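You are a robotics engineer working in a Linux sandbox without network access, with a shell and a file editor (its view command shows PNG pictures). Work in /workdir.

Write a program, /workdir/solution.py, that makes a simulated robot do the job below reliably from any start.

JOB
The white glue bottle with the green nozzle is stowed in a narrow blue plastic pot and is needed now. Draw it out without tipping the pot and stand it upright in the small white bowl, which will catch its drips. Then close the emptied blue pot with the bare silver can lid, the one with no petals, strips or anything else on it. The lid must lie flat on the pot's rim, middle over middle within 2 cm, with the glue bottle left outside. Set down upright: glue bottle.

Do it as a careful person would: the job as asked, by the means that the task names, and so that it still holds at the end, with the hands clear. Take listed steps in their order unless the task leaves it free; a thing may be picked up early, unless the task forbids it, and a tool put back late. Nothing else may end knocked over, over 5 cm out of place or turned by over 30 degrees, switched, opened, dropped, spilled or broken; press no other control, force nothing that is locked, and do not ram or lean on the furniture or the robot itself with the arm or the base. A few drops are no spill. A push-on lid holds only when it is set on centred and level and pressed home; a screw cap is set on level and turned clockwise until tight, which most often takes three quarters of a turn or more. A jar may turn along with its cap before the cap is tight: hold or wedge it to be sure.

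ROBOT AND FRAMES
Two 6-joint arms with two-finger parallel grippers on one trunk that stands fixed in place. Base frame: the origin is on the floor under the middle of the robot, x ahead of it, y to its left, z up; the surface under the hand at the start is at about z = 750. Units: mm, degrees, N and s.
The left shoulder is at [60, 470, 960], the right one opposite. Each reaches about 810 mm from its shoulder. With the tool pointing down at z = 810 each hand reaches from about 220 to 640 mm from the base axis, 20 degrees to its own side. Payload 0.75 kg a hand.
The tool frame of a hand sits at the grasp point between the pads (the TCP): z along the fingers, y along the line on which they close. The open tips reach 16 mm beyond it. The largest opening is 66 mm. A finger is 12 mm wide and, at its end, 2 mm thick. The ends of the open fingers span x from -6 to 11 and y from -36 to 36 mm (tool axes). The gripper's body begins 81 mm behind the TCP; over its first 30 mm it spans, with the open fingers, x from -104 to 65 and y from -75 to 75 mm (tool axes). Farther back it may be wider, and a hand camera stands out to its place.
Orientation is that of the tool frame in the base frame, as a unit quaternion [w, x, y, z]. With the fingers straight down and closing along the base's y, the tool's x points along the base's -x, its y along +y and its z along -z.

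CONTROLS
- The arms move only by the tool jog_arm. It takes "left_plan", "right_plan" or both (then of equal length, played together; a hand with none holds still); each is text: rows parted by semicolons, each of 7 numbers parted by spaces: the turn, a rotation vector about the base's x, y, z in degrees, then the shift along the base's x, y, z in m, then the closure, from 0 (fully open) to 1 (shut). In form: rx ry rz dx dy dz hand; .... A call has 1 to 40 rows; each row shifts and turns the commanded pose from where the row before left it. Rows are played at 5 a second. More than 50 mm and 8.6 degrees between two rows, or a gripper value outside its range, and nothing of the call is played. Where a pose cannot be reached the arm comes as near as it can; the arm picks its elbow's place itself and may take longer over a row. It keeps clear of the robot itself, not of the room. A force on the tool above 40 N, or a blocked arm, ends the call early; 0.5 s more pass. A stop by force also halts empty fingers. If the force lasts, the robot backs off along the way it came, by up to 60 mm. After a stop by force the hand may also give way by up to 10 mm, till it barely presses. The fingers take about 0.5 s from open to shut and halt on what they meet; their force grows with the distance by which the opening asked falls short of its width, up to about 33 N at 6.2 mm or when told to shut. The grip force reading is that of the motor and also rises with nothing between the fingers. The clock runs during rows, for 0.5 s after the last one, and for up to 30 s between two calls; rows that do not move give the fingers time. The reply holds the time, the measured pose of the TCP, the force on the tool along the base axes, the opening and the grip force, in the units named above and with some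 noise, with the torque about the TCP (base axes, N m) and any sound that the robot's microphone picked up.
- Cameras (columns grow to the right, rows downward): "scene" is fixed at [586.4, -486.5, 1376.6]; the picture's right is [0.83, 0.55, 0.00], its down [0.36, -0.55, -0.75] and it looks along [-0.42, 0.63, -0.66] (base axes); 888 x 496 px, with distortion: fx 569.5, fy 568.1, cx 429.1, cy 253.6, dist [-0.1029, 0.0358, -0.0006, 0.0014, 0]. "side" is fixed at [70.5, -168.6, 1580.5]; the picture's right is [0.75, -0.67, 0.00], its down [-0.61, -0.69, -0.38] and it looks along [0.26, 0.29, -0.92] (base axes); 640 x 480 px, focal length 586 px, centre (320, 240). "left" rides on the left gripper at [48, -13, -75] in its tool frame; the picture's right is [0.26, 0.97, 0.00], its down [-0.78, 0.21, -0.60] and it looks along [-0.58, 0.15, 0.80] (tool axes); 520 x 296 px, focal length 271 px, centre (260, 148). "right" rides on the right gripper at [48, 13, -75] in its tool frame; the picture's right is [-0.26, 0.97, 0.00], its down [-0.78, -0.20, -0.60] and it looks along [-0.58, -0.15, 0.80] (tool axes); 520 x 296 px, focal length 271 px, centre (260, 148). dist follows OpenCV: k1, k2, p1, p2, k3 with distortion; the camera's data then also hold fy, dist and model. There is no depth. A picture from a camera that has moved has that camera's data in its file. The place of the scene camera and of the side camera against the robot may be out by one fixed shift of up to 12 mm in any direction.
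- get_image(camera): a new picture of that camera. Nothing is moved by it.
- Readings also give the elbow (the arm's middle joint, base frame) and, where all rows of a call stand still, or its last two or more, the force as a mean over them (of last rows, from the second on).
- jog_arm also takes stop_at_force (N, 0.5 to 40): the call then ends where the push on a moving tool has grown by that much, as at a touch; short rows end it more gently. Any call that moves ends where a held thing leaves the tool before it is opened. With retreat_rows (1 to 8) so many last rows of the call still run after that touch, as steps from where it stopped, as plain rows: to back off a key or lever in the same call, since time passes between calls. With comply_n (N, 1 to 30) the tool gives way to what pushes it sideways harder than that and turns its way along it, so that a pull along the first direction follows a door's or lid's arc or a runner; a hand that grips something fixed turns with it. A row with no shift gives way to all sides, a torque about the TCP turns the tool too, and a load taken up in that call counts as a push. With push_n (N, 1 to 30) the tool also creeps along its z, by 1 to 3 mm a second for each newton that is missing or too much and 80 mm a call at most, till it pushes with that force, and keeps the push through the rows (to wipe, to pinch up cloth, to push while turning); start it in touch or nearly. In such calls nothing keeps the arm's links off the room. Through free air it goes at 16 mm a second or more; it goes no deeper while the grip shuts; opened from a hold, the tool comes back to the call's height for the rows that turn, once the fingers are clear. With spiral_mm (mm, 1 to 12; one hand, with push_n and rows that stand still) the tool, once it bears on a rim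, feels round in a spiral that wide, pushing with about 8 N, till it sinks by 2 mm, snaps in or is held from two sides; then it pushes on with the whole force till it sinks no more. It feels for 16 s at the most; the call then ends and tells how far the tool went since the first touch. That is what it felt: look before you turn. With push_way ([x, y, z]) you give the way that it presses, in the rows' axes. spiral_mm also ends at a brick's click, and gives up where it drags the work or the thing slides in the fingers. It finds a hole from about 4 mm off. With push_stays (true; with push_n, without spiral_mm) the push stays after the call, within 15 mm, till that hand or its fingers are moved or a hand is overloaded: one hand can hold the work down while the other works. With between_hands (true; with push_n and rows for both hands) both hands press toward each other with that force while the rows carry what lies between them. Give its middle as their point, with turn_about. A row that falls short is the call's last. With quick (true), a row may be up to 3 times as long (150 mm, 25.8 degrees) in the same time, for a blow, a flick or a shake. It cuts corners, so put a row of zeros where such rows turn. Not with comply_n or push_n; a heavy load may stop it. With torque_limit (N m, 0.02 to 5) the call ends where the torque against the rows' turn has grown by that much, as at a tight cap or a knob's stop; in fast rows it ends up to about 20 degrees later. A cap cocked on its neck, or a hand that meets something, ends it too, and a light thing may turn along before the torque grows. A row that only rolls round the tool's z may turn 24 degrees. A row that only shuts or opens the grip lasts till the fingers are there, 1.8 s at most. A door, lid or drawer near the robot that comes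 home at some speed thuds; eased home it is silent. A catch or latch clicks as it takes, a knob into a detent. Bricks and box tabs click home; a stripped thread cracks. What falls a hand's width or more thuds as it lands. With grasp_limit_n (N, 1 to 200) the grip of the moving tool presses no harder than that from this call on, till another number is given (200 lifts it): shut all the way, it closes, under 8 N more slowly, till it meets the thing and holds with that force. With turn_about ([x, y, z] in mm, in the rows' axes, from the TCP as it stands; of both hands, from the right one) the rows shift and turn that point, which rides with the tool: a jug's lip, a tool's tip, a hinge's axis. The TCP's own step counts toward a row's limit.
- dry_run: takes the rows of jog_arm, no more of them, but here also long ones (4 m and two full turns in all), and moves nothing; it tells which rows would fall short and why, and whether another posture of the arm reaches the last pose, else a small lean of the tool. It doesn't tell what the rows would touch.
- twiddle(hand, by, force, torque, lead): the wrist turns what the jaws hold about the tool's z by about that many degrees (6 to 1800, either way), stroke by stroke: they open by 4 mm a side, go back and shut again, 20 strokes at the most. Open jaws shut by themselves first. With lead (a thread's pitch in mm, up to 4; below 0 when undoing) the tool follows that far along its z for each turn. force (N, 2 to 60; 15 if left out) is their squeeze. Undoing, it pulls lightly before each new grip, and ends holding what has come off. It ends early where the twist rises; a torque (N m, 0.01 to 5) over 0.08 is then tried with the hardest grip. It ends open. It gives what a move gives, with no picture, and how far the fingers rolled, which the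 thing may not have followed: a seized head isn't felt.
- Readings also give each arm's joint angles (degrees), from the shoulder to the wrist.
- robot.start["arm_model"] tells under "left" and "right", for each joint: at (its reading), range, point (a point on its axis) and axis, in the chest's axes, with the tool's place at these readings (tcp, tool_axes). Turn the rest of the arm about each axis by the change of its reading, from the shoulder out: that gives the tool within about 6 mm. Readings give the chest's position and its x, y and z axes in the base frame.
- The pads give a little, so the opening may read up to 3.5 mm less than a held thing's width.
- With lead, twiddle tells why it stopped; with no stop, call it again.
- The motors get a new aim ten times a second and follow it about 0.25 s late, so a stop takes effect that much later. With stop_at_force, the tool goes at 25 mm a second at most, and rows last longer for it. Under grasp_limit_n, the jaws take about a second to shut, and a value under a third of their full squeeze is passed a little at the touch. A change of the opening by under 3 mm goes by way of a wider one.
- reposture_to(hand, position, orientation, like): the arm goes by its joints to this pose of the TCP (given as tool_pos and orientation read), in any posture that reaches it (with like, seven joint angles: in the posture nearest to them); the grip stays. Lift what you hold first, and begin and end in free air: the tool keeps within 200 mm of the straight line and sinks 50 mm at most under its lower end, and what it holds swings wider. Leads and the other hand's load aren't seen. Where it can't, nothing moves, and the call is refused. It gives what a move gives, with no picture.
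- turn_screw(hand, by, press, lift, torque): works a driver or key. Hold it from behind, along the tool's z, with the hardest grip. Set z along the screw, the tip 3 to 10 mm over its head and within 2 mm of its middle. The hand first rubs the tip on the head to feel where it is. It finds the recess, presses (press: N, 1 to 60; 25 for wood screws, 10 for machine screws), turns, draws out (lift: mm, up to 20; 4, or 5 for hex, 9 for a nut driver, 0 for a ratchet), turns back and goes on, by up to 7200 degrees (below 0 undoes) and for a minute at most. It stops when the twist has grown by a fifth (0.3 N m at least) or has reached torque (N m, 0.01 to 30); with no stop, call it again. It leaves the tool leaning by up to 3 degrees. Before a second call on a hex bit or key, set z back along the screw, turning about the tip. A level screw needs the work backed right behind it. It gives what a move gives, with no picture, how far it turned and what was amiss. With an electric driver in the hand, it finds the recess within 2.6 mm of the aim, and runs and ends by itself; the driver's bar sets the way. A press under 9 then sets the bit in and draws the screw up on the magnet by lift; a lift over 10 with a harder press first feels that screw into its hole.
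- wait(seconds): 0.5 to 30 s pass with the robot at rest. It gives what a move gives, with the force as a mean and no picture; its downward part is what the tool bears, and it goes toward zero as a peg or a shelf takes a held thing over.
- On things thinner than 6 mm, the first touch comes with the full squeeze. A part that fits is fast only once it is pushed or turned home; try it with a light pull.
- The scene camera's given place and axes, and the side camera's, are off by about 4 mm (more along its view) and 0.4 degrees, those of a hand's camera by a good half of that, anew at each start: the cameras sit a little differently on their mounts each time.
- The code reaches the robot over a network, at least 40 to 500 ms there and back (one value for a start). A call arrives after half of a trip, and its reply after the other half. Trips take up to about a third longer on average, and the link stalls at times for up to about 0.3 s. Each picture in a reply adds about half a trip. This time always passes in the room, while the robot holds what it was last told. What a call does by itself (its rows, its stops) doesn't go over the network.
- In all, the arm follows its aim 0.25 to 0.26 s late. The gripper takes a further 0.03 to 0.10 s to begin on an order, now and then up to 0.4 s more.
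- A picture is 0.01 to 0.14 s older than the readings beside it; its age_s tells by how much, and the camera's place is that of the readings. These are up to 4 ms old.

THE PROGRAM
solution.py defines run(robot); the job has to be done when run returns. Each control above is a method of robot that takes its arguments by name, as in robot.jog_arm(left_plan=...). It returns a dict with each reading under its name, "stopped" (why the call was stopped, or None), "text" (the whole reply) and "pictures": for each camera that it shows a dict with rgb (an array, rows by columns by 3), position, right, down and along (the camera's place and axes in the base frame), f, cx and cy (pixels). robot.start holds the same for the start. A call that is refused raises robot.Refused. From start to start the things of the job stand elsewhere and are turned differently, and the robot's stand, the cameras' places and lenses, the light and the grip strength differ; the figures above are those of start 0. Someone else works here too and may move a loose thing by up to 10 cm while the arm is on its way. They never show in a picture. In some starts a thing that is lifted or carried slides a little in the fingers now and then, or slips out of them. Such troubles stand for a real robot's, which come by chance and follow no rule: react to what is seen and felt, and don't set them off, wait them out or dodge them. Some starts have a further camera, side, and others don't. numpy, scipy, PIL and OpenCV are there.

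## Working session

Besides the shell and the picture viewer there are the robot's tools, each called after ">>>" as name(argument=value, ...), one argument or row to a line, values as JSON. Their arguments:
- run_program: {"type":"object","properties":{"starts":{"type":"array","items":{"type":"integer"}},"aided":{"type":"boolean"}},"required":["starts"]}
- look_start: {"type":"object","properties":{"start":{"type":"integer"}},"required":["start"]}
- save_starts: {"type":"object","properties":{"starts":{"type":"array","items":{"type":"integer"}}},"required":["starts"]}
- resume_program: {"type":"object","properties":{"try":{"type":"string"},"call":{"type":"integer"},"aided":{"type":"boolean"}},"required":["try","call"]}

Start 0 reads:
t: 0.0
left_tool_pos: [323.2, 146.0, 1044.8]
left_orientation: [-0.003, 0.001, 1.0, 0.005]
left_ft_force: [0.2, -0.2, -0.2]
left_torque: [0.02, 0.03, 0.01]
left_width: 66.4
left_gripper_force: 0.1
left_joint angles: [51.0, 11.8, 0.0, 77.6, -0.1, 91.3, 50.8]
left_elbow: [134.0, 375.6, 1241.4]
right_tool_pos: [337.9, -104.9, 994.1]
right_orientation: [-0.003, 0.0, 1.0, -0.004]
right_ft_force: [-0.2, 0.5, -0.1]
right_torque: [0.0, -0.01, 0.0]
right_width: 66.0
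right_gripper_force: 0.1
right_joint angles: [52.7, 20.8, 0.0, 74.1, 0.1, 85.8, 52.6]
right_elbow: [158.1, -343.3, 1220.9]
chest position: [-0.1, 0.1, 960.0]
chest axes: [[1.0, 0.0, 0.0], [0.0, 1.0, 0.0], [0.0, 0.0, 1.0]]
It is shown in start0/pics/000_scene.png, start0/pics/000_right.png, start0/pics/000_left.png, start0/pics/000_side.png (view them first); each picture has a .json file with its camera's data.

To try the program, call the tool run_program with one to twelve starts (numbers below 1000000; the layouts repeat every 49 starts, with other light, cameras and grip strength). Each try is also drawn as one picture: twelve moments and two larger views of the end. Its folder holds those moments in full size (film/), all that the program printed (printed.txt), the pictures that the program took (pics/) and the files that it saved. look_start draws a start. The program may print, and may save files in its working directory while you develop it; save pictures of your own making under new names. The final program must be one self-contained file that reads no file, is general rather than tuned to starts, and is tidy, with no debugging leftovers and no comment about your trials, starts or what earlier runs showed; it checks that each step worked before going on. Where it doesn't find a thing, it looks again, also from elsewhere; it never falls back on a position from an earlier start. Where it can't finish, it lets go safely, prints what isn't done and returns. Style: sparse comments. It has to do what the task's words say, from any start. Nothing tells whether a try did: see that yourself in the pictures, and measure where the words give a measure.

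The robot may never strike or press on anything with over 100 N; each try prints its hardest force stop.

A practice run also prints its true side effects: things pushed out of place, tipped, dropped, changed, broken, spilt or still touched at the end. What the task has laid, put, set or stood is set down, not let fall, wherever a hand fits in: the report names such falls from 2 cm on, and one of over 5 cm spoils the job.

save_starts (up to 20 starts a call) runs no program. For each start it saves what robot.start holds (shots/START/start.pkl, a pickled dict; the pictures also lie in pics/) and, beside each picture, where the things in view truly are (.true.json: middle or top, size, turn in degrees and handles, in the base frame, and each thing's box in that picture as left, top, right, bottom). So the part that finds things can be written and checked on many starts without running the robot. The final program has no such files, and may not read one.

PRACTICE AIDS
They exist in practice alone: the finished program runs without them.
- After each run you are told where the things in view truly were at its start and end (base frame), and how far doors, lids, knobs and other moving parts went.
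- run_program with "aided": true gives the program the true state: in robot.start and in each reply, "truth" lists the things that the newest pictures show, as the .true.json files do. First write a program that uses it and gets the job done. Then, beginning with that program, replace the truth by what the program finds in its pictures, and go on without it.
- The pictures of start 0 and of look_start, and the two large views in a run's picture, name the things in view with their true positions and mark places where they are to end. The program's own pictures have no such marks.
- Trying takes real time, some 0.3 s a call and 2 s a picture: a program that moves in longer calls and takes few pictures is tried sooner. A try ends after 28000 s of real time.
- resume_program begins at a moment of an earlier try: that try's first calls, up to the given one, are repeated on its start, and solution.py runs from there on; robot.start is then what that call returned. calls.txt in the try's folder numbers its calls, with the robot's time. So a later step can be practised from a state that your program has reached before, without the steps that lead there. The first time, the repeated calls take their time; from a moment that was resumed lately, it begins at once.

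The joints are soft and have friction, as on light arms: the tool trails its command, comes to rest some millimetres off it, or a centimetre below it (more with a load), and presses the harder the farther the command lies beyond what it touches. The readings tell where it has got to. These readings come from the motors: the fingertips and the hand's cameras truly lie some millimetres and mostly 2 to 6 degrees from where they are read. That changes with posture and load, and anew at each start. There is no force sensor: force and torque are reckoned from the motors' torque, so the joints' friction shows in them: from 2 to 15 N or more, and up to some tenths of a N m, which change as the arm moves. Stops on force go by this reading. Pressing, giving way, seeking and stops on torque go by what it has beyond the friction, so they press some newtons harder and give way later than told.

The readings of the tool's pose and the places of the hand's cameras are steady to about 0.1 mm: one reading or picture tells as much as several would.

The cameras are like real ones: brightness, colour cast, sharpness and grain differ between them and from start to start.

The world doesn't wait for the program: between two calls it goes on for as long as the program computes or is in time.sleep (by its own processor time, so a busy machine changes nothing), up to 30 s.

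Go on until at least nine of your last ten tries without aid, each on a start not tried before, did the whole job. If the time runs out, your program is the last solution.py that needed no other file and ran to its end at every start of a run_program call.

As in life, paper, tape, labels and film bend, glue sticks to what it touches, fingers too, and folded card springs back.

```bash
cd /workdir; ls -laR . | head -60; cat start0/pics/*.json; nproc; free -g; python3 -c "import cv2, scipy, numpy; print(cv2.__version__, scipy.__version__, numpy.__version__)"; pip list 2>/dev/null
```

```text
.:
total 16
drwxr-xr-x  4 agent agent 4096 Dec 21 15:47 .
drwxr-xr-x 22 root  root  4096 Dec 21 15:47 ..
drwxr-xr-x  2 agent agent 4096 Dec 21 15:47 pics
drwxr-xr-x  3 agent agent 4096 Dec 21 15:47 start0

./pics:
total 8
drwxr-xr-x 2 agent agent 4096 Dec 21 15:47 .
drwxr-xr-x 4 agent agent 4096 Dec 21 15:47 ..

./start0:
total 12
drwxr-xr-x 3 agent agent 4096 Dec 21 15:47 .
drwxr-xr-x 4 agent agent 4096 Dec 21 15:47 ..
drwxr-xr-x 2 agent agent 4096 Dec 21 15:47 pics

./start0/pics:
total 1376
drwxr-xr-x 2 agent agent   4096 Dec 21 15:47 .
drwxr-xr-x 3 agent agent   4096 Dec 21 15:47 ..
-rw-r--r-- 1 agent agent    196 Jan  1  1970 000_left.json
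-rw-r--r-- 1 agent agent 208154 Jan  1  1970 000_left.png
-rw-r--r-- 1 agent agent    195 Jan  1  1970 000_right.json
-rw-r--r-- 1 agent agent 184335 Jan  1  1970 000_right.png
-rw-r--r-- 1 agent agent    273 Jan  1  1970 000_scene.json
-rw-r--r-- 1 agent agent 581830 Jan  1  1970 000_scene.png
-rw-r--r-- 1 agent agent    196 Jan  1  1970 000_side.json
-rw-r--r-- 1 agent agent 400523 Jan  1  1970 000_side.png
{"position": [275.9, 133.0, 1120.5], "right": [-0.2547, 0.9669, 0.0113], "down": [0.7792, 0.1983, 0.5946], "along": [0.5727, 0.1603, -0.8039], "f": 271.3, "cx": 260.0, "cy": 148.0, "age_s": 0.034}{"position": [291.4, -92.1, 1069.6], "right": [0.2558, 0.9666, -0.01], "down": [0.7802, -0.2004, 0.5926], "along": [0.5708, -0.1594, -0.8055], "f": 271.3, "cx": 260.0, "cy": 148.0, "age_s": 0.03}{"position": [586.4, -486.5, 1376.6], "right": [0.8345, 0.551, 0.0], "down": [0.3619, -0.5482, -0.754], "along": [-0.4154, 0.6292, -0.6569], "f": 569.5, "cx": 429.1, "cy": 253.6, "fy": 568.1, "dist": [-0.1029, 0.0358, -0.0006, 0.0014, 0], "model": "radial", "age_s": 0.117}{"position": [70.5, -168.6, 1580.5], "right": [0.7465, -0.6653, 0.0], "down": [-0.6143, -0.6893, -0.3839], "along": [0.2555, 0.2866, -0.9234], "f": 586.0, "cx": 320.0, "cy": 240.0, "age_s": 0.094}2
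               total        used        free      shared  buff/cache   available
Mem:               3           0           3           0           0           3
Swap:              0           0           0
4.12.0 1.16.1 2.3.5
```

View /workdir/start0/pics/000_scene.png

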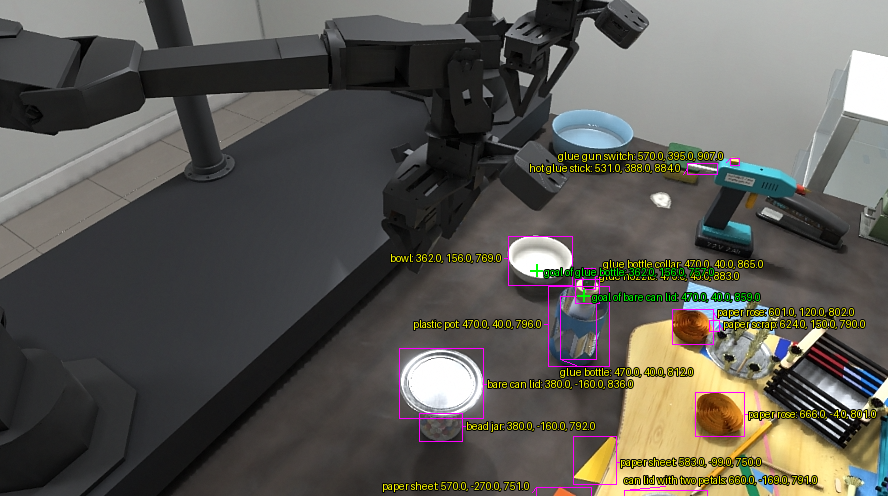

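View /workdir/start0/pics/000_side.png

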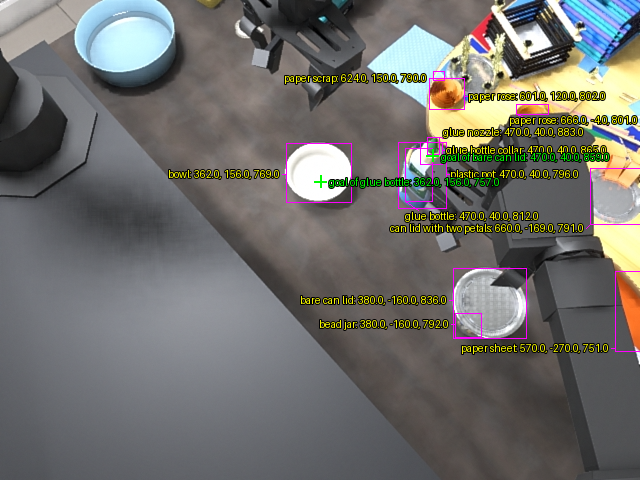

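View /workdir/start0/pics/000_left.png

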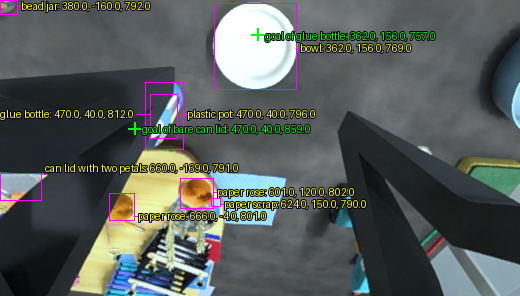

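View /workdir/start0/pics/000_right.png

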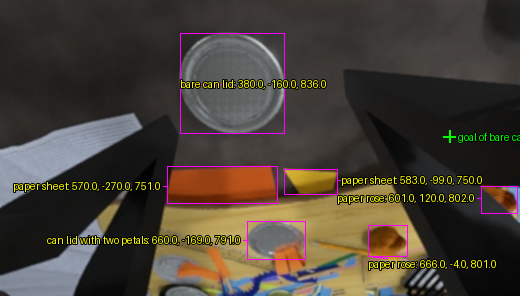

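>>> save_starts(
  starts=[0,1,2,3,4,5,6,7,8,9,10,11,12,13,14,15,16,17,18,19],
)

```text
shots/0: start.pkl, pics/000_scene.true.json, pics/000_right.true.json, pics/000_left.true.json, pics/000_side.true.json
shots/1: start.pkl, pics/000_scene.true.json, pics/000_right.true.json, pics/000_left.true.json, pics/000_side.true.json
shots/2: start.pkl, pics/000_scene.true.json, pics/000_right.true.json, pics/000_left.true.json, pics/000_side.true.json
shots/3: start.pkl, pics/000_scene.true.json, pics/000_right.true.json, pics/000_left.true.json, pics/000_side.true.json
shots/4: start.pkl, pics/000_scene.true.json, pics/000_right.true.json, pics/000_left.true.json, pics/000_side.true.json
shots/5: start.pkl, pics/000_scene.true.json, pics/000_right.true.json, pics/000_left.true.json, pics/000_side.true.json
shots/6: start.pkl, pics/000_scene.true.json, pics/000_right.true.json, pics/000_left.true.json, pics/000_side.true.json
shots/7: start.pkl, pics/000_scene.true.json, pics/000_right.true.json, pics/000_left.true.json, pics/000_side.true.json
shots/8: start.pkl, pics/000_scene.true.json, pics/000_right.true.json, pics/000_left.true.json, pics/000_side.true.json
shots/9: start.pkl, pics/000_scene.true.json, pics/000_right.true.json, pics/000_left.true.json, pics/000_side.true.json
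shots/10: start.pkl, pics/000_scene.true.json, pics/000_right.true.json, pics/000_left.true.json, pics/000_side.true.json
shots/11: start.pkl, pics/000_scene.true.json, pics/000_right.true.json, pics/000_left.true.json, pics/000_side.true.json
shots/12: start.pkl, pics/000_scene.true.json, pics/000_right.true.json, pics/000_left.true.json, pics/000_side.true.json
shots/13: start.pkl, pics/000_scene.true.json, pics/000_right.true.json, pics/000_left.true.json, pics/000_side.true.json
shots/14: start.pkl, pics/000_scene.true.json, pics/000_right.true.json, pics/000_left.true.json, pics/000_side.true.json
shots/15: start.pkl, pics/000_scene.true.json, pics/000_right.true.json, pics/000_left.true.json, pics/000_side.true.json
shots/16: start.pkl, pics/000_scene.true.json, pics/000_right.true.json, pics/000_left.true.json, pics/000_side.true.json
shots/17: start.pkl, pics/000_scene.true.json, pics/000_right.true.json, pics/000_left.true.json, pics/000_side.true.json
shots/18: start.pkl, pics/000_scene.true.json, pics/000_right.true.json, pics/000_left.true.json, pics/000_side.true.json
shots/19: start.pkl, pics/000_scene.true.json, pics/000_right.true.json, pics/000_left.true.json, pics/000_side.true.json
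```

```bash
cd /workdir; ls -R shots | head -40; cat shots/0/pics/*scene*.true.json; python3 -c "
import pickle
d=pickle.load(open('shots/0/start.pkl','rb'))
for k,v in d.items():
    if k=='pictures':
        for c,p in v.items(): print(c,{a:(b.shape if a=='rgb' else b) for a,b in p.items()})
    else: print(k,v)
"
```

```text
shots:
0
1
10
11
12
13
14
15
16
17
18
19
2
3
4
5
6
7
8
9

shots/0:
pics
start.pkl

shots/0/pics:
000_left.json
000_left.png
000_left.true.json
000_right.json
000_right.png
000_right.true.json
000_scene.json
000_scene.png
000_scene.true.json
000_side.json
000_side.png
000_side.true.json

{"time_s": 0.0, "things": [{"name": "glue bottle", "centre": [470.0, 40.0, 812.0], "size": [54.0, 28.0, 116.0], "yaw": -90.0, "tilt": 0, "foot_top_z": [754.0, 870.0], "box": [560, 296, 596, 359]}, {"name": "bead bowl", "top": [362.0, 156.0, 757.0], "size": [47.0, 47.0], "yaw": 138.0}, {"name": "bare can lid", "centre": [380.0, -160.0, 836.0], "size": [95.0, 95.0, 2.0], "yaw": -90.0, "tilt": 0, "foot_top_z": [835.0, 837.0], "box": [399, 348, 483, 418]}, {"name": "plastic pot", "centre": [470.0, 40.0, 796.0], "size": [63.0, 63.0, 92.0], "yaw": -90.0, "tilt": 0, "foot_top_z": [750.0, 842.0], "box": [548, 286, 609, 366]}, {"name": "bead jar", "centre": [380.0, -160.0, 792.0], "size": [54.0, 54.0, 85.0], "yaw": -90.0, "tilt": 0, "foot_top_z": [750.0, 835.0], "box": [419, 413, 462, 441]}, {"name": "glue nozzle", "centre": [470.0, 40.0, 883.0], "handles": [[470.0, 40.0, 882.0]], "moves": "turns", "axis": [0.0, 0.0, 1.0], "pivot": [470.0, 40.0, 874.0], "now": 180.0, "shut_open": [0.0, 180.0], "box": [582, 268, 595, 289]}, {"name": "glue bottle collar", "centre": [470.0, 40.0, 865.0], "size": [28.0, 28.0, 17.0], "yaw": -90.0, "tilt": 0, "foot_top_z": [856.0, 873.0], "box":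 [575, 279, 599, 303]}, {"name": "bowl", "centre": [362.0, 156.0, 769.0], "size": [100.0, 98.0, 37.0], "yaw": 138.0, "tilt": 0, "foot_top_z": [750.0, 787.0], "box": [508, 236, 572, 285]}, {"name": "paper sheet", "centre": [583.0, -99.0, 750.0], "corners": [[616.0, -74.0, 750.0], [566.0, -62.0, 750.0], [548.0, -139.0, 750.0], [602.0, -120.0, 750.0]], "top_z": 750.0, "box": [573, 436, 616, 484]}, {"name": "hot glue stick", "centre": [531.0, 388.0, 884.0], "moves": "slides", "axis": [0.98, 0.17, 0.0], "now": 0.0, "shut_open": [0.0, 44.0], "box": [687, 163, 717, 174]}, {"name": "paper sheet", "centre": [570.0, -270.0, 751.0], "corners": [[621.0, -158.0, 750.0], [540.0, -158.0, 750.0], [517.0, -379.0, 751.0], [604.0, -385.0, 751.0]], "top_z": 752.0, "box": [536, 487, 591, 522]}, {"name": "paper rose", "centre": [601.0, 120.0, 802.0], "size": [52.0, 52.0, 24.0], "yaw": -90.0, "tilt": 0, "foot_top_z": [790.0, 814.0], "box": [672, 309, 713, 344]}, {"name": "glue gun switch", "centre": [570.0, 395.0, 907.0], "moves": "slides", "axis": [0.98, 0.17, 0.0], "now": 0.0, "shut_open": [0.0, 12.0], "box": [730, 158, 739, 165]}, {"name": "can lid with two petals", "centre": [660.0, -169.0, 791.0], "size": [93.0, 93.0, 2.0], "yaw": -90.0, "tilt": 0, "foot_top_z": [790.0, 792.0], "box": [624, 490, 707, 520]}, {"name": "paper rose", "centre": [666.0, -4.0, 801.0], "size": [53.0, 54.0, 23.0], "yaw": -90.0, "tilt": 0, "foot_top_z": [790.0, 813.0], "box": [695, 392, 744, 436]}, {"name": "paper scrap", "centre": [624.0, 150.0, 790.0], "corners": [[629.0, 136.0, 790.0], [633.0, 162.0, 790.0], [614.0, 157.0, 790.0], [629.0, 136.0, 790.0]], "top_z": 790.0, "box": [709, 320, 719, 331]}]}stopped None
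text t: 0.0
left_tool_pos: [323.2, 146.0, 1044.8]
left_orientation: [-0.003, 0.001, 1.0, 0.005]
left_ft_force: [0.2, -0.2, -0.2]
left_torque: [0.02, 0.03, 0.01]
left_width: 66.4
left_gripper_force: 0.1
left_joint angles: [51.0, 11.8, 0.0, 77.6, -0.1, 91.3, 50.8]
left_elbow: [134.0, 375.6, 1241.4]
right_tool_pos: [337.9, -104.9, 994.1]
right_orientation: [-0.003, 0.0, 1.0, -0.004]
right_ft_force: [-0.2, 0.5, -0.1]
right_torque: [0.0, -0.01, 0.0]
right_width: 66.0
right_gripper_force: 0.1
right_joint angles: [52.7, 20.8, 0.0, 74.1, 0.1, 85.8, 52.6]
right_elbow: [158.1, -343.3, 1220.9]
chest position: [-0.1, 0.1, 960.0]
chest axes: [[1.0, 0.0, 0.0], [0.0, 1.0, 0.0], [0.0, 0.0, 1.0]]
t 0.0
left_tool_pos [323.2, 146.0, 1044.8]
left_orientation [-0.003, 0.001, 1.0, 0.005]
left_ft_force [0.2, -0.2, -0.2]
left_torque [0.02, 0.03, 0.01]
left_width 66.4
left_gripper_force 0.1
left_joint angles [51.0, 11.8, 0.0, 77.6, -0.1, 91.3, 50.8]
left_elbow [134.0, 375.6, 1241.4]
right_tool_pos [337.9, -104.9, 994.1]
right_orientation [-0.003, 0.0, 1.0, -0.004]
right_ft_force [-0.2, 0.5, -0.1]
right_torque [0.0, -0.01, 0.0]
right_width 66.0
right_gripper_force 0.1
right_joint angles [52.7, 20.8, 0.0, 74.1, 0.1, 85.8, 52.6]
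right_elbow [158.1, -343.3, 1220.9]
chest position [-0.1, 0.1, 960.0]
chest axes [[1.0, 0.0, 0.0], [0.0, 1.0, 0.0], [0.0, 0.0, 1.0]]
scene {'position': array([ 586.4, -486.5, 1376.6]), 'right': array([0.8345, 0.551 , 0.    ]), 'down': array([ 0.3619, -0.5482, -0.754 ]), 'along': array([-0.4154,  0.6292, -0.6569]), 'f': 569.5, 'cx': 429.1, 'cy': 253.6, 'fy': 568.1, 'dist': array([-0.1029,  0.0358, -0.0006,  0.0014,  0.    ]), 'model': 'radial', 'age_s': 0.117, 'rgb': (496, 888, 3)}
right {'position': array([ 291.4,  -92.1, 1069.6]), 'right': array([ 0.2558,  0.9666, -0.01  ]), 'down': array([ 0.7802, -0.2004,  0.5926]), 'along': array([ 0.5708, -0.1594, -0.8055]), 'f': 271.3, 'cx': 260.0, 'cy': 148.0, 'age_s': 0.03, 'rgb': (296, 520, 3)}
left {'position': array([ 275.9,  133. , 1120.5]), 'right': array([-0.2547,  0.9669,  0.0113]), 'down': array([0.7792, 0.1983, 0.5946]), 'along': array([ 0.5727,  0.1603, -0.8039]), 'f': 271.3, 'cx': 260.0, 'cy': 148.0, 'age_s': 0.034, 'rgb': (296, 520, 3)}
side {'position': array([  70.5, -168.6, 1580.5]), 'right': array([ 0.7465, -0.6653,  0.    ]), 'down': array([-0.6143, -0.6893, -0.3839]), 'along': array([ 0.2555,  0.2866, -0.9234]), 'f': 586.0, 'cx': 320.0, 'cy': 240.0, 'age_s': 0.094, 'rgb': (480, 640, 3)}
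arm_model {'left': {'at': [50.96, 11.84, 0.0, 77.56, -0.06, 91.29, 50.85], 'range': [[-175.0, 175.0], [-104.0, 70.0], [0.0, 0.0], [2.0, 178.0], [-175.0, 175.0], [-105.0, 126.0], [-175.0, 175.0]], 'point': [[60.0, 470.0, -48.0], [60.0, 470.0, 0.0], [60.0, 470.0, 0.0], [135.5, 376.9, 281.4], [261.5, 221.6, 283.5], [324.4, 144.0, 284.6], [323.7, 145.0, 179.8]], 'axis': [[0.0, 0.0, -1.0], [0.7767, 0.6299, 0.0], [0.0, 0.0, 0.0], [0.7767, 0.6299, 0.0], [-0.6299, 0.7766, -0.0105], [0.7767, 0.6299, 0.0011], [0.0067, -0.01, 0.9999]], 'slides': [False, False, False, False, False, False, False], 'tcp': [323.2, 146.0, 84.8], 'tool_axes': [[-1.0, 0.001, 0.0059], [0.0011, 1.0, 0.01], [-0.0059, 0.01, -0.9999]]}, 'right': {'at': [52.7, 20.79, 0.0, 74.1, 0.09, 85.81, 52.6], 'range': [[-175.0, 175.0], [-104.0, 70.0], [0.0, 0.0], [2.0, 178.0], [-175.0, 175.0], [-105.0, 126.0], [-175.0, 175.0]], 'point': [[60.0, -470.0, -48.1], [60.0, -470.0, 0.0], [60.0, -470.0, 0.0], [158.3, -341.0, 259.3], [279.0, -182.5, 242.3], [339.4, -103.2, 233.8], [338.5, -104.2, 129.1]], 'axis': [[0.0, 0.0, 1.0], [-0.7955, 0.606, 0.0], [0.0, 0.0, 0.0], [-0.7955, 0.606, 0.0], [0.6038, 0.7926, -0.0852], [-0.7954, 0.6061, 0.0016], [-0.0086, -0.0088, -0.9999]], 'slides': [False, False, False, False, False, False, False], 'tcp': [337.7, -105.0, 34.1], 'tool_axes': [[-1.0, -0.0007, 0.0078], [-0.0008, 1.0, -0.0088], [-0.0078, -0.0088, -0.9999]]}}
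```

```bash
cd /workdir; cat > summ.py <<'EOF'
import json,glob,pickle,sys,numpy as np
def truth(s):
    T={}
    for f in glob.glob(f'shots/{s}/pics/*.true.json'):
        for t in json.load(open(f))['things']:
            T.setdefault(t['name'],t)
    return T
if __name__=='__main__':
  for s in sorted(int(x.split('/')[1]) for x in glob.glob('shots/*')):
    T=truth(s); d=pickle.load(open(f'shots/{s}/start.pkl','rb'))
    print(s, list(d['pictures'].keys()), 'L',d['left_tool_pos'],'R',d['right_tool_pos'], 'cam',d['pictures']['scene']['position'], d['chest position'])
    for n in ['glue bottle','plastic pot','bowl','bare can lid','bead jar']:
        t=T.get(n)
        if t: print('    ',n,t['centre'],t['size'],t['yaw'],t['foot_top_z'])
        else: print('    ',n,None)
EOF
python3 summ.py
```

```text
0 ['scene', 'right', 'left', 'side'] L [323.2, 146.0, 1044.8] R [337.9, -104.9, 994.1] cam [ 586.4 -486.5 1376.6] [-0.1, 0.1, 960.0]
     glue bottle [470.0, 40.0, 812.0] [54.0, 28.0, 116.0] -90.0 [754.0, 870.0]
     plastic pot [470.0, 40.0, 796.0] [63.0, 63.0, 92.0] -90.0 [750.0, 842.0]
     bowl [362.0, 156.0, 769.0] [100.0, 98.0, 37.0] 138.0 [750.0, 787.0]
     bare can lid [380.0, -160.0, 836.0] [95.0, 95.0, 2.0] -90.0 [835.0, 837.0]
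     bead jar [380.0, -160.0, 792.0] [54.0, 54.0, 85.0] -90.0 [750.0, 835.0]
1 ['scene', 'right', 'left', 'side'] L [262.7, 123.7, 1071.0] R [261.0, -127.0, 1072.0] cam [ 796.3 -166.4 1446.9] [0.2, 0.0, 959.8]
     glue bottle [520.0, 40.0, 812.0] [54.0, 28.0, 116.0] -90.0 [754.0, 870.0]
     plastic pot [520.0, 40.0, 796.0] [63.0, 63.0, 92.0] -90.0 [750.0, 842.0]
     bowl [268.0, 27.0, 769.0] [100.0, 98.0, 37.0] -87.0 [750.0, 787.0]
     bare can lid [430.0, -160.0, 836.0] [95.0, 95.0, 2.0] -90.0 [835.0, 837.0]
     bead jar [430.0, -160.0, 792.0] [54.0, 54.0, 85.0] -90.0 [750.0, 835.0]
2 ['scene', 'right', 'left', 'side'] L [348.6, 59.9, 1024.2] R [317.0, -157.9, 1027.1] cam [ 877.2 -625.  1652.2] [-0.2, -0.1, 960.1]
     glue bottle [470.0, -10.0, 812.0] [54.0, 28.0, 116.0] -90.0 [754.0, 870.0]
     plastic pot [470.0, -10.0, 796.0] [63.0, 63.0, 92.0] -90.0 [750.0, 842.0]
     bowl [247.0, 5.0, 769.0] [100.0, 98.0, 37.0] -54.0 [750.0, 787.0]
     bare can lid [380.0, -210.0, 836.0] [95.0, 95.0, 2.0] -90.0 [835.0, 837.0]
     bead jar [380.0, -210.0, 792.0] [54.0, 54.0, 85.0] -90.0 [750.0, 835.0]
3 ['scene', 'right', 'left', 'side'] L [379.8, 175.0, 982.5] R [319.3, -152.4, 1019.2] cam [ 767.1  456.5 1294.3] [0.0, 0.1, 959.9]
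     glue bottle [520.0, -10.0, 812.0] [54.0, 28.0, 116.0] -90.0 [754.0, 870.0]
     plastic pot [520.0, -10.0, 796.0] [63.0, 63.0, 92.0] -90.0 [750.0, 842.0]
     bowl [313.0, 139.0, 769.0] [100.0, 98.0, 37.0] 110.0 [750.0, 787.0]
     bare can lid [430.0, -210.0, 836.0] [95.0, 95.0, 2.0] -90.0 [835.0, 837.0]
     bead jar [430.0, -210.0, 792.0] [54.0, 54.0, 85.0] -90.0 [750.0, 835.0]
4 ['scene', 'right', 'left', 'side'] L [364.7, 204.9, 974.1] R [283.4, -62.2, 1060.0] cam [ 999.6  498.1 1586.1] [0.2, -0.1, 960.1]
     glue bottle [520.0, 90.0, 812.0] [54.0, 28.0, 116.0] -90.0 [754.0, 870.0]
     plastic pot [520.0, 90.0, 796.0] [63.0, 63.0, 92.0] -90.0 [750.0, 842.0]
     bowl [303.0, 103.0, 769.0] [100.0, 98.0, 37.0] 98.0 [750.0, 787.0]
     bare can lid [430.0, -110.0, 836.0] [95.0, 95.0, 2.0] -90.0 [835.0, 837.0]
     bead jar [430.0, -110.0, 792.0] [54.0, 54.0, 85.0] -90.0 [750.0, 835.0]
5 ['scene', 'right', 'left', 'side'] L [323.3, 144.1, 1055.3] R [272.2, -100.5, 1068.8] cam [ 576.9  499.2 1438.5] [0.1, 0.0, 960.0]
     glue bottle [470.0, 40.0, 812.0] [54.0, 28.0, 116.0] -90.0 [754.0, 870.0]
     plastic pot [470.0, 40.0, 796.0] [63.0, 63.0, 92.0] -90.0 [750.0, 842.0]
     bowl [385.0, 208.0, 769.0] [100.0, 98.0, 37.0] 171.0 [750.0, 787.0]
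     bare can lid [380.0, -160.0, 836.0] [95.0, 95.0, 2.0] -90.0 [835.0, 837.0]
     bead jar [380.0, -160.0, 792.0] [54.0, 54.0, 85.0] -90.0 [750.0, 835.0]
6 ['scene', 'right', 'left', 'side'] L [336.8, 109.6, 1014.7] R [308.3, -174.8, 1064.4] cam [ 709.9 -561.6 1764.7] [0.1, -0.0, 960.0]
     glue bottle [520.0, 40.0, 812.0] [54.0, 28.0, 116.0] -90.0 [754.0, 870.0]
     plastic pot [520.0, 40.0, 796.0] [63.0, 63.0, 92.0] -90.0 [750.0, 842.0]
     bowl [377.0, -26.0, 769.0] [100.0, 98.0, 37.0] -108.0 [750.0, 787.0]
     bare can lid [430.0, -160.0, 836.0] [95.0, 95.0, 2.0] -90.0 [835.0, 837.0]
     bead jar [430.0, -160.0, 792.0] [54.0, 54.0, 85.0] -90.0 [750.0, 835.0]
7 ['scene', 'right', 'left', 'side'] L [282.8, 64.6, 1052.2] R [418.1, -324.4, 988.5] cam [  -1.8  327.3 1435.8] [0.1, -0.1, 960.0]
     glue bottle [470.0, -10.0, 812.0] [54.0, 28.0, 116.0] -90.0 [754.0, 870.0]
     plastic pot [470.0, -10.0, 796.0] [63.0, 63.0, 92.0] -90.0 [750.0, 842.0]
     bowl [262.0, -92.0, 769.0] [100.0, 98.0, 37.0] -100.0 [750.0, 787.0]
     bare can lid [380.0, -210.0, 836.0] [95.0, 95.0, 2.0] -90.0 [835.0, 837.0]
     bead jar [380.0, -210.0, 792.0] [54.0, 54.0, 85.0] -90.0 [750.0, 835.0]
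8 ['scene', 'right', 'left', 'side'] L [270.5, 105.5, 1069.3] R [268.3, -108.6, 1066.9] cam [ 871.   132.6 1383.4] [-0.1, -0.1, 960.0]
     glue bottle [520.0, 40.0, 812.0] [54.0, 28.0, 116.0] -90.0 [754.0, 870.0]
     plastic pot [520.0, 40.0, 796.0] [63.0, 63.0, 92.0] -90.0 [750.0, 842.0]
     bowl [385.0, 114.0, 769.0] [100.0, 98.0, 37.0] -94.0 [750.0, 787.0]
     bare can lid [430.0, -160.0, 836.0] [95.0, 95.0, 2.0] -90.0 [835.0, 837.0]
     bead jar [430.0, -160.0, 792.0] [54.0, 54.0, 85.0] -90.0 [750.0, 835.0]
9 ['scene', 'right', 'left', 'side'] L [336.4, 109.2, 985.4] R [414.2, -264.4, 1004.2] cam [ 848.  -121.9 1339.2] [0.2, 0.0, 959.9]
     glue bottle [470.0, -10.0, 812.0] [54.0, 28.0, 116.0] -90.0 [754.0, 870.0]
     plastic pot [470.0, -10.0, 796.0] [63.0, 63.0, 92.0] -90.0 [750.0, 842.0]
     bowl [373.0, -48.0, 769.0] [100.0, 98.0, 37.0] 84.0 [750.0, 787.0]
     bare can lid [380.0, -210.0, 836.0] [95.0, 95.0, 2.0] -90.0 [835.0, 837.0]
     bead jar [380.0, -210.0, 792.0] [54.0, 54.0, 85.0] -90.0 [750.0, 835.0]
10 ['scene', 'right', 'left', 'side'] L [346.8, 72.0, 1034.1] R [320.2, -151.2, 1027.1] cam [ 706.5 -612.1 1790.2] [-0.1, 0.1, 960.0]
     glue bottle [520.0, -10.0, 812.0] [54.0, 28.0, 116.0] -90.0 [754.0, 870.0]
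     plastic pot [520.0, -10.0, 796.0] [63.0, 63.0, 92.0] -90.0 [750.0, 842.0]
     bowl [318.0, -13.0, 769.0] [100.0, 98.0, 37.0] 10.0 [750.0, 787.0]
     bare can lid [430.0, -210.0, 836.0] [95.0, 95.0, 2.0] -90.0 [835.0, 837.0]
     bead jar [430.0, -210.0, 792.0] [54.0, 54.0, 85.0] -90.0 [750.0, 835.0]
11 ['scene', 'right', 'left', 'side'] L [352.2, 226.0, 1027.9] R [281.9, -66.9, 1081.4] cam [ 787.   -81.9 1462.7] [-0.2, -0.2, 959.9]
     glue bottle [520.0, 90.0, 812.0] [54.0, 28.0, 116.0] -90.0 [754.0, 870.0]
     plastic pot [520.0, 90.0, 796.0] [63.0, 63.0, 92.0] -90.0 [750.0, 842.0]
     bowl [389.0, 177.0, 769.0] [100.0, 98.0, 37.0] 129.0 [750.0, 787.0]
     bare can lid [430.0, -110.0, 836.0] [95.0, 95.0, 2.0] -90.0 [835.0, 837.0]
     bead jar [430.0, -110.0, 792.0] [54.0, 54.0, 85.0] -90.0 [750.0, 835.0]
12 ['scene', 'right', 'left', 'side'] L [322.0, 146.9, 1012.0] R [356.4, -218.4, 975.7] cam [ 820.2 -174.4 1410.4] [-0.1, -0.0, 960.2]
     glue bottle [520.0, 40.0, 812.0] [54.0, 28.0, 116.0] -90.0 [754.0, 870.0]
     plastic pot [520.0, 40.0, 796.0] [63.0, 63.0, 92.0] -90.0 [750.0, 842.0]
     bowl [271.0, -20.0, 769.0] [100.0, 98.0, 37.0] -80.0 [750.0, 787.0]
     bare can lid [430.0, -160.0, 836.0] [95.0, 95.0, 2.0] -90.0 [835.0, 837.0]
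     bead jar [430.0, -160.0, 792.0] [54.0, 54.0, 85.0] -90.0 [750.0, 835.0]
13 ['scene', 'right', 'left', 'side'] L [324.3, 142.7, 1037.1] R [325.2, -139.9, 1007.1] cam [ -63.5 -347.  1490.2] [0.0, -0.1, 960.2]
     glue bottle [470.0, 40.0, 812.0] [54.0, 28.0, 116.0] -90.0 [754.0, 870.0]
     plastic pot [470.0, 40.0, 796.0] [63.0, 63.0, 92.0] -90.0 [750.0, 842.0]
     bowl [258.0, -10.0, 769.0] [100.0, 98.0, 37.0] 99.0 [750.0, 787.0]
     bare can lid [380.0, -160.0, 836.0] [95.0, 95.0, 2.0] -90.0 [835.0, 837.0]
     bead jar [380.0, -160.0, 792.0] [54.0, 54.0, 85.0] -90.0 [750.0, 835.0]
14 ['scene', 'right', 'left', 'side'] L [353.8, 223.5, 1028.2] R [280.9, -70.0, 951.8] cam [ 861.1   62.1 1393. ] [-0.1, -0.1, 960.0]
     glue bottle [470.0, 40.0, 812.0] [54.0, 28.0, 116.0] -90.0 [754.0, 870.0]
     plastic pot [470.0, 40.0, 796.0] [63.0, 63.0, 92.0] -90.0 [750.0, 842.0]
     bowl [333.0, 222.0, 769.0] [100.0, 98.0, 37.0] -50.0 [750.0, 787.0]
     bare can lid [380.0, -160.0, 836.0] [95.0, 95.0, 2.0] -90.0 [835.0, 837.0]
     bead jar [380.0, -160.0, 792.0] [54.0, 54.0, 85.0] -90.0 [750.0, 835.0]
15 ['scene', 'right', 'left', 'side'] L [316.8, 158.2, 1035.0] R [395.7, -469.3, 1029.7] cam [ 429.9 -623.4 1595.9] [-0.1, 0.0, 959.9]
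     glue bottle [470.0, 40.0, 812.0] [54.0, 28.0, 116.0] -90.0 [754.0, 870.0]
     plastic pot [470.0, 40.0, 796.0] [63.0, 63.0, 92.0] -90.0 [750.0, 842.0]
     bowl [227.0, 196.0, 769.0] [100.0, 98.0, 37.0] -99.0 [750.0, 787.0]
     bare can lid [380.0, -160.0, 836.0] [95.0, 95.0, 2.0] -90.0 [835.0, 837.0]
     bead jar [380.0, -160.0, 792.0] [54.0, 54.0, 85.0] -90.0 [750.0, 835.0]
16 ['scene', 'right', 'left', 'side'] L [343.1, 87.9, 1032.7] R [315.0, -162.5, 1079.5] cam [ 596.6 -340.2 1520.6] [0.1, 0.1, 960.0]
     glue bottle [470.0, -10.0, 812.0] [54.0, 28.0, 116.0] -90.0 [754.0, 870.0]
     plastic pot [470.0, -10.0, 796.0] [63.0, 63.0, 92.0] -90.0 [750.0, 842.0]
     bowl [273.0, -5.0, 769.0] [100.0, 98.0, 37.0] -116.0 [750.0, 787.0]
     bare can lid [380.0, -210.0, 836.0] [95.0, 95.0, 2.0] -90.0 [835.0, 837.0]
     bead jar [380.0, -210.0, 792.0] [54.0, 54.0, 85.0] -90.0 [750.0, 835.0]
17 ['scene', 'right', 'left', 'side'] L [288.4, 31.5, 1081.3] R [395.9, -470.0, 1036.6] cam [-310.5 -608.8 1320.6] [0.1, -0.0, 959.9]
     glue bottle [470.0, -10.0, 812.0] [54.0, 28.0, 116.0] -90.0 [754.0, 870.0]
     plastic pot [470.0, -10.0, 796.0] [63.0, 63.0, 92.0] -90.0 [750.0, 842.0]
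     bowl [231.0, -90.0, 769.0] [100.0, 98.0, 37.0] -145.0 [750.0, 787.0]
     bare can lid [380.0, -210.0, 836.0] [95.0, 95.0, 2.0] -90.0 [835.0, 837.0]
     bead jar [380.0, -210.0, 792.0] [54.0, 54.0, 85.0] -90.0 [750.0, 835.0]
18 ['scene', 'right', 'left', 'side'] L [283.6, 61.6, 1067.1] R [392.7, -234.5, 981.5] cam [ 806.1  118.  1417.1] [0.1, 0.2, 960.1]
     glue bottle [470.0, -10.0, 812.0] [54.0, 28.0, 116.0] -90.0 [754.0, 870.0]
     plastic pot [470.0, -10.0, 796.0] [63.0, 63.0, 92.0] -90.0 [750.0, 842.0]
     bowl [267.0, 73.0, 769.0] [100.0, 98.0, 37.0] -85.0 [750.0, 787.0]
     bare can lid [380.0, -210.0, 836.0] [95.0, 95.0, 2.0] -90.0 [835.0, 837.0]
     bead jar [380.0, -210.0, 792.0] [54.0, 54.0, 85.0] -90.0 [750.0, 835.0]
19 ['scene', 'right', 'left', 'side'] L [377.1, 235.3, 1058.2] R [279.0, -78.3, 1040.9] cam [ 800.5 -154.2 1428. ] [-0.0, 0.1, 960.0]
     glue bottle [470.0, 40.0, 812.0] [54.0, 28.0, 116.0] -90.0 [754.0, 870.0]
     plastic pot [470.0, 40.0, 796.0] [63.0, 63.0, 92.0] -90.0 [750.0, 842.0]
     bowl [277.0, 207.0, 769.0] [100.0, 98.0, 37.0] -37.0 [750.0, 787.0]
     bare can lid [380.0, -160.0, 836.0] [95.0, 95.0, 2.0] -90.0 [835.0, 837.0]
     bead jar [380.0, -160.0, 792.0] [54.0, 54.0, 85.0] -90.0 [750.0, 835.0]
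```

```bash
cd /workdir; cat > mont.py <<'EOF'
import sys,cv2,numpy as np
def mont(files,out,cols,scale=1.0,labels=None):
    ims=[cv2.imread(f) if isinstance(f,str) else f for f in files]
    ims=[cv2.resize(i,None,fx=scale,fy=scale,interpolation=cv2.INTER_AREA if scale<1 else cv2.INTER_CUBIC) for i in ims]
    h=max(i.shape[0] for i in ims); w=max(i.shape[1] for i in ims)
    rows=(len(ims)+cols-1)//cols
    M=np.zeros((rows*h,cols*w,3),np.uint8)
    for k,i in enumerate(ims):
        r,c=divmod(k,cols); M[r*h:r*h+i.shape[0],c*w:c*w+i.shape[1]]=i
        lab=labels[k] if labels else (files[k][-28:] if isinstance(files[k],str) else str(k))
        cv2.putText(M,str(lab),(c*w+4,r*h+14),cv2.FONT_HERSHEY_SIMPLEX,0.45,(0,255,255),1)
    cv2.imwrite(out,M)
if __name__=='__main__':
    mont(sys.argv[4:],sys.argv[1],int(sys.argv[2]),float(sys.argv[3]))
EOF
mkdir -p v; python3 mont.py v/a.png 2 1 shots/{0,1,2,3,4,5}/pics/000_scene.png; python3 mont.py v/b.png 3 0.7 shots/{6,7,8,9,10,11,12,13,14,15,16,17}/pics/000_scene.png
```

```text
(no output)
```

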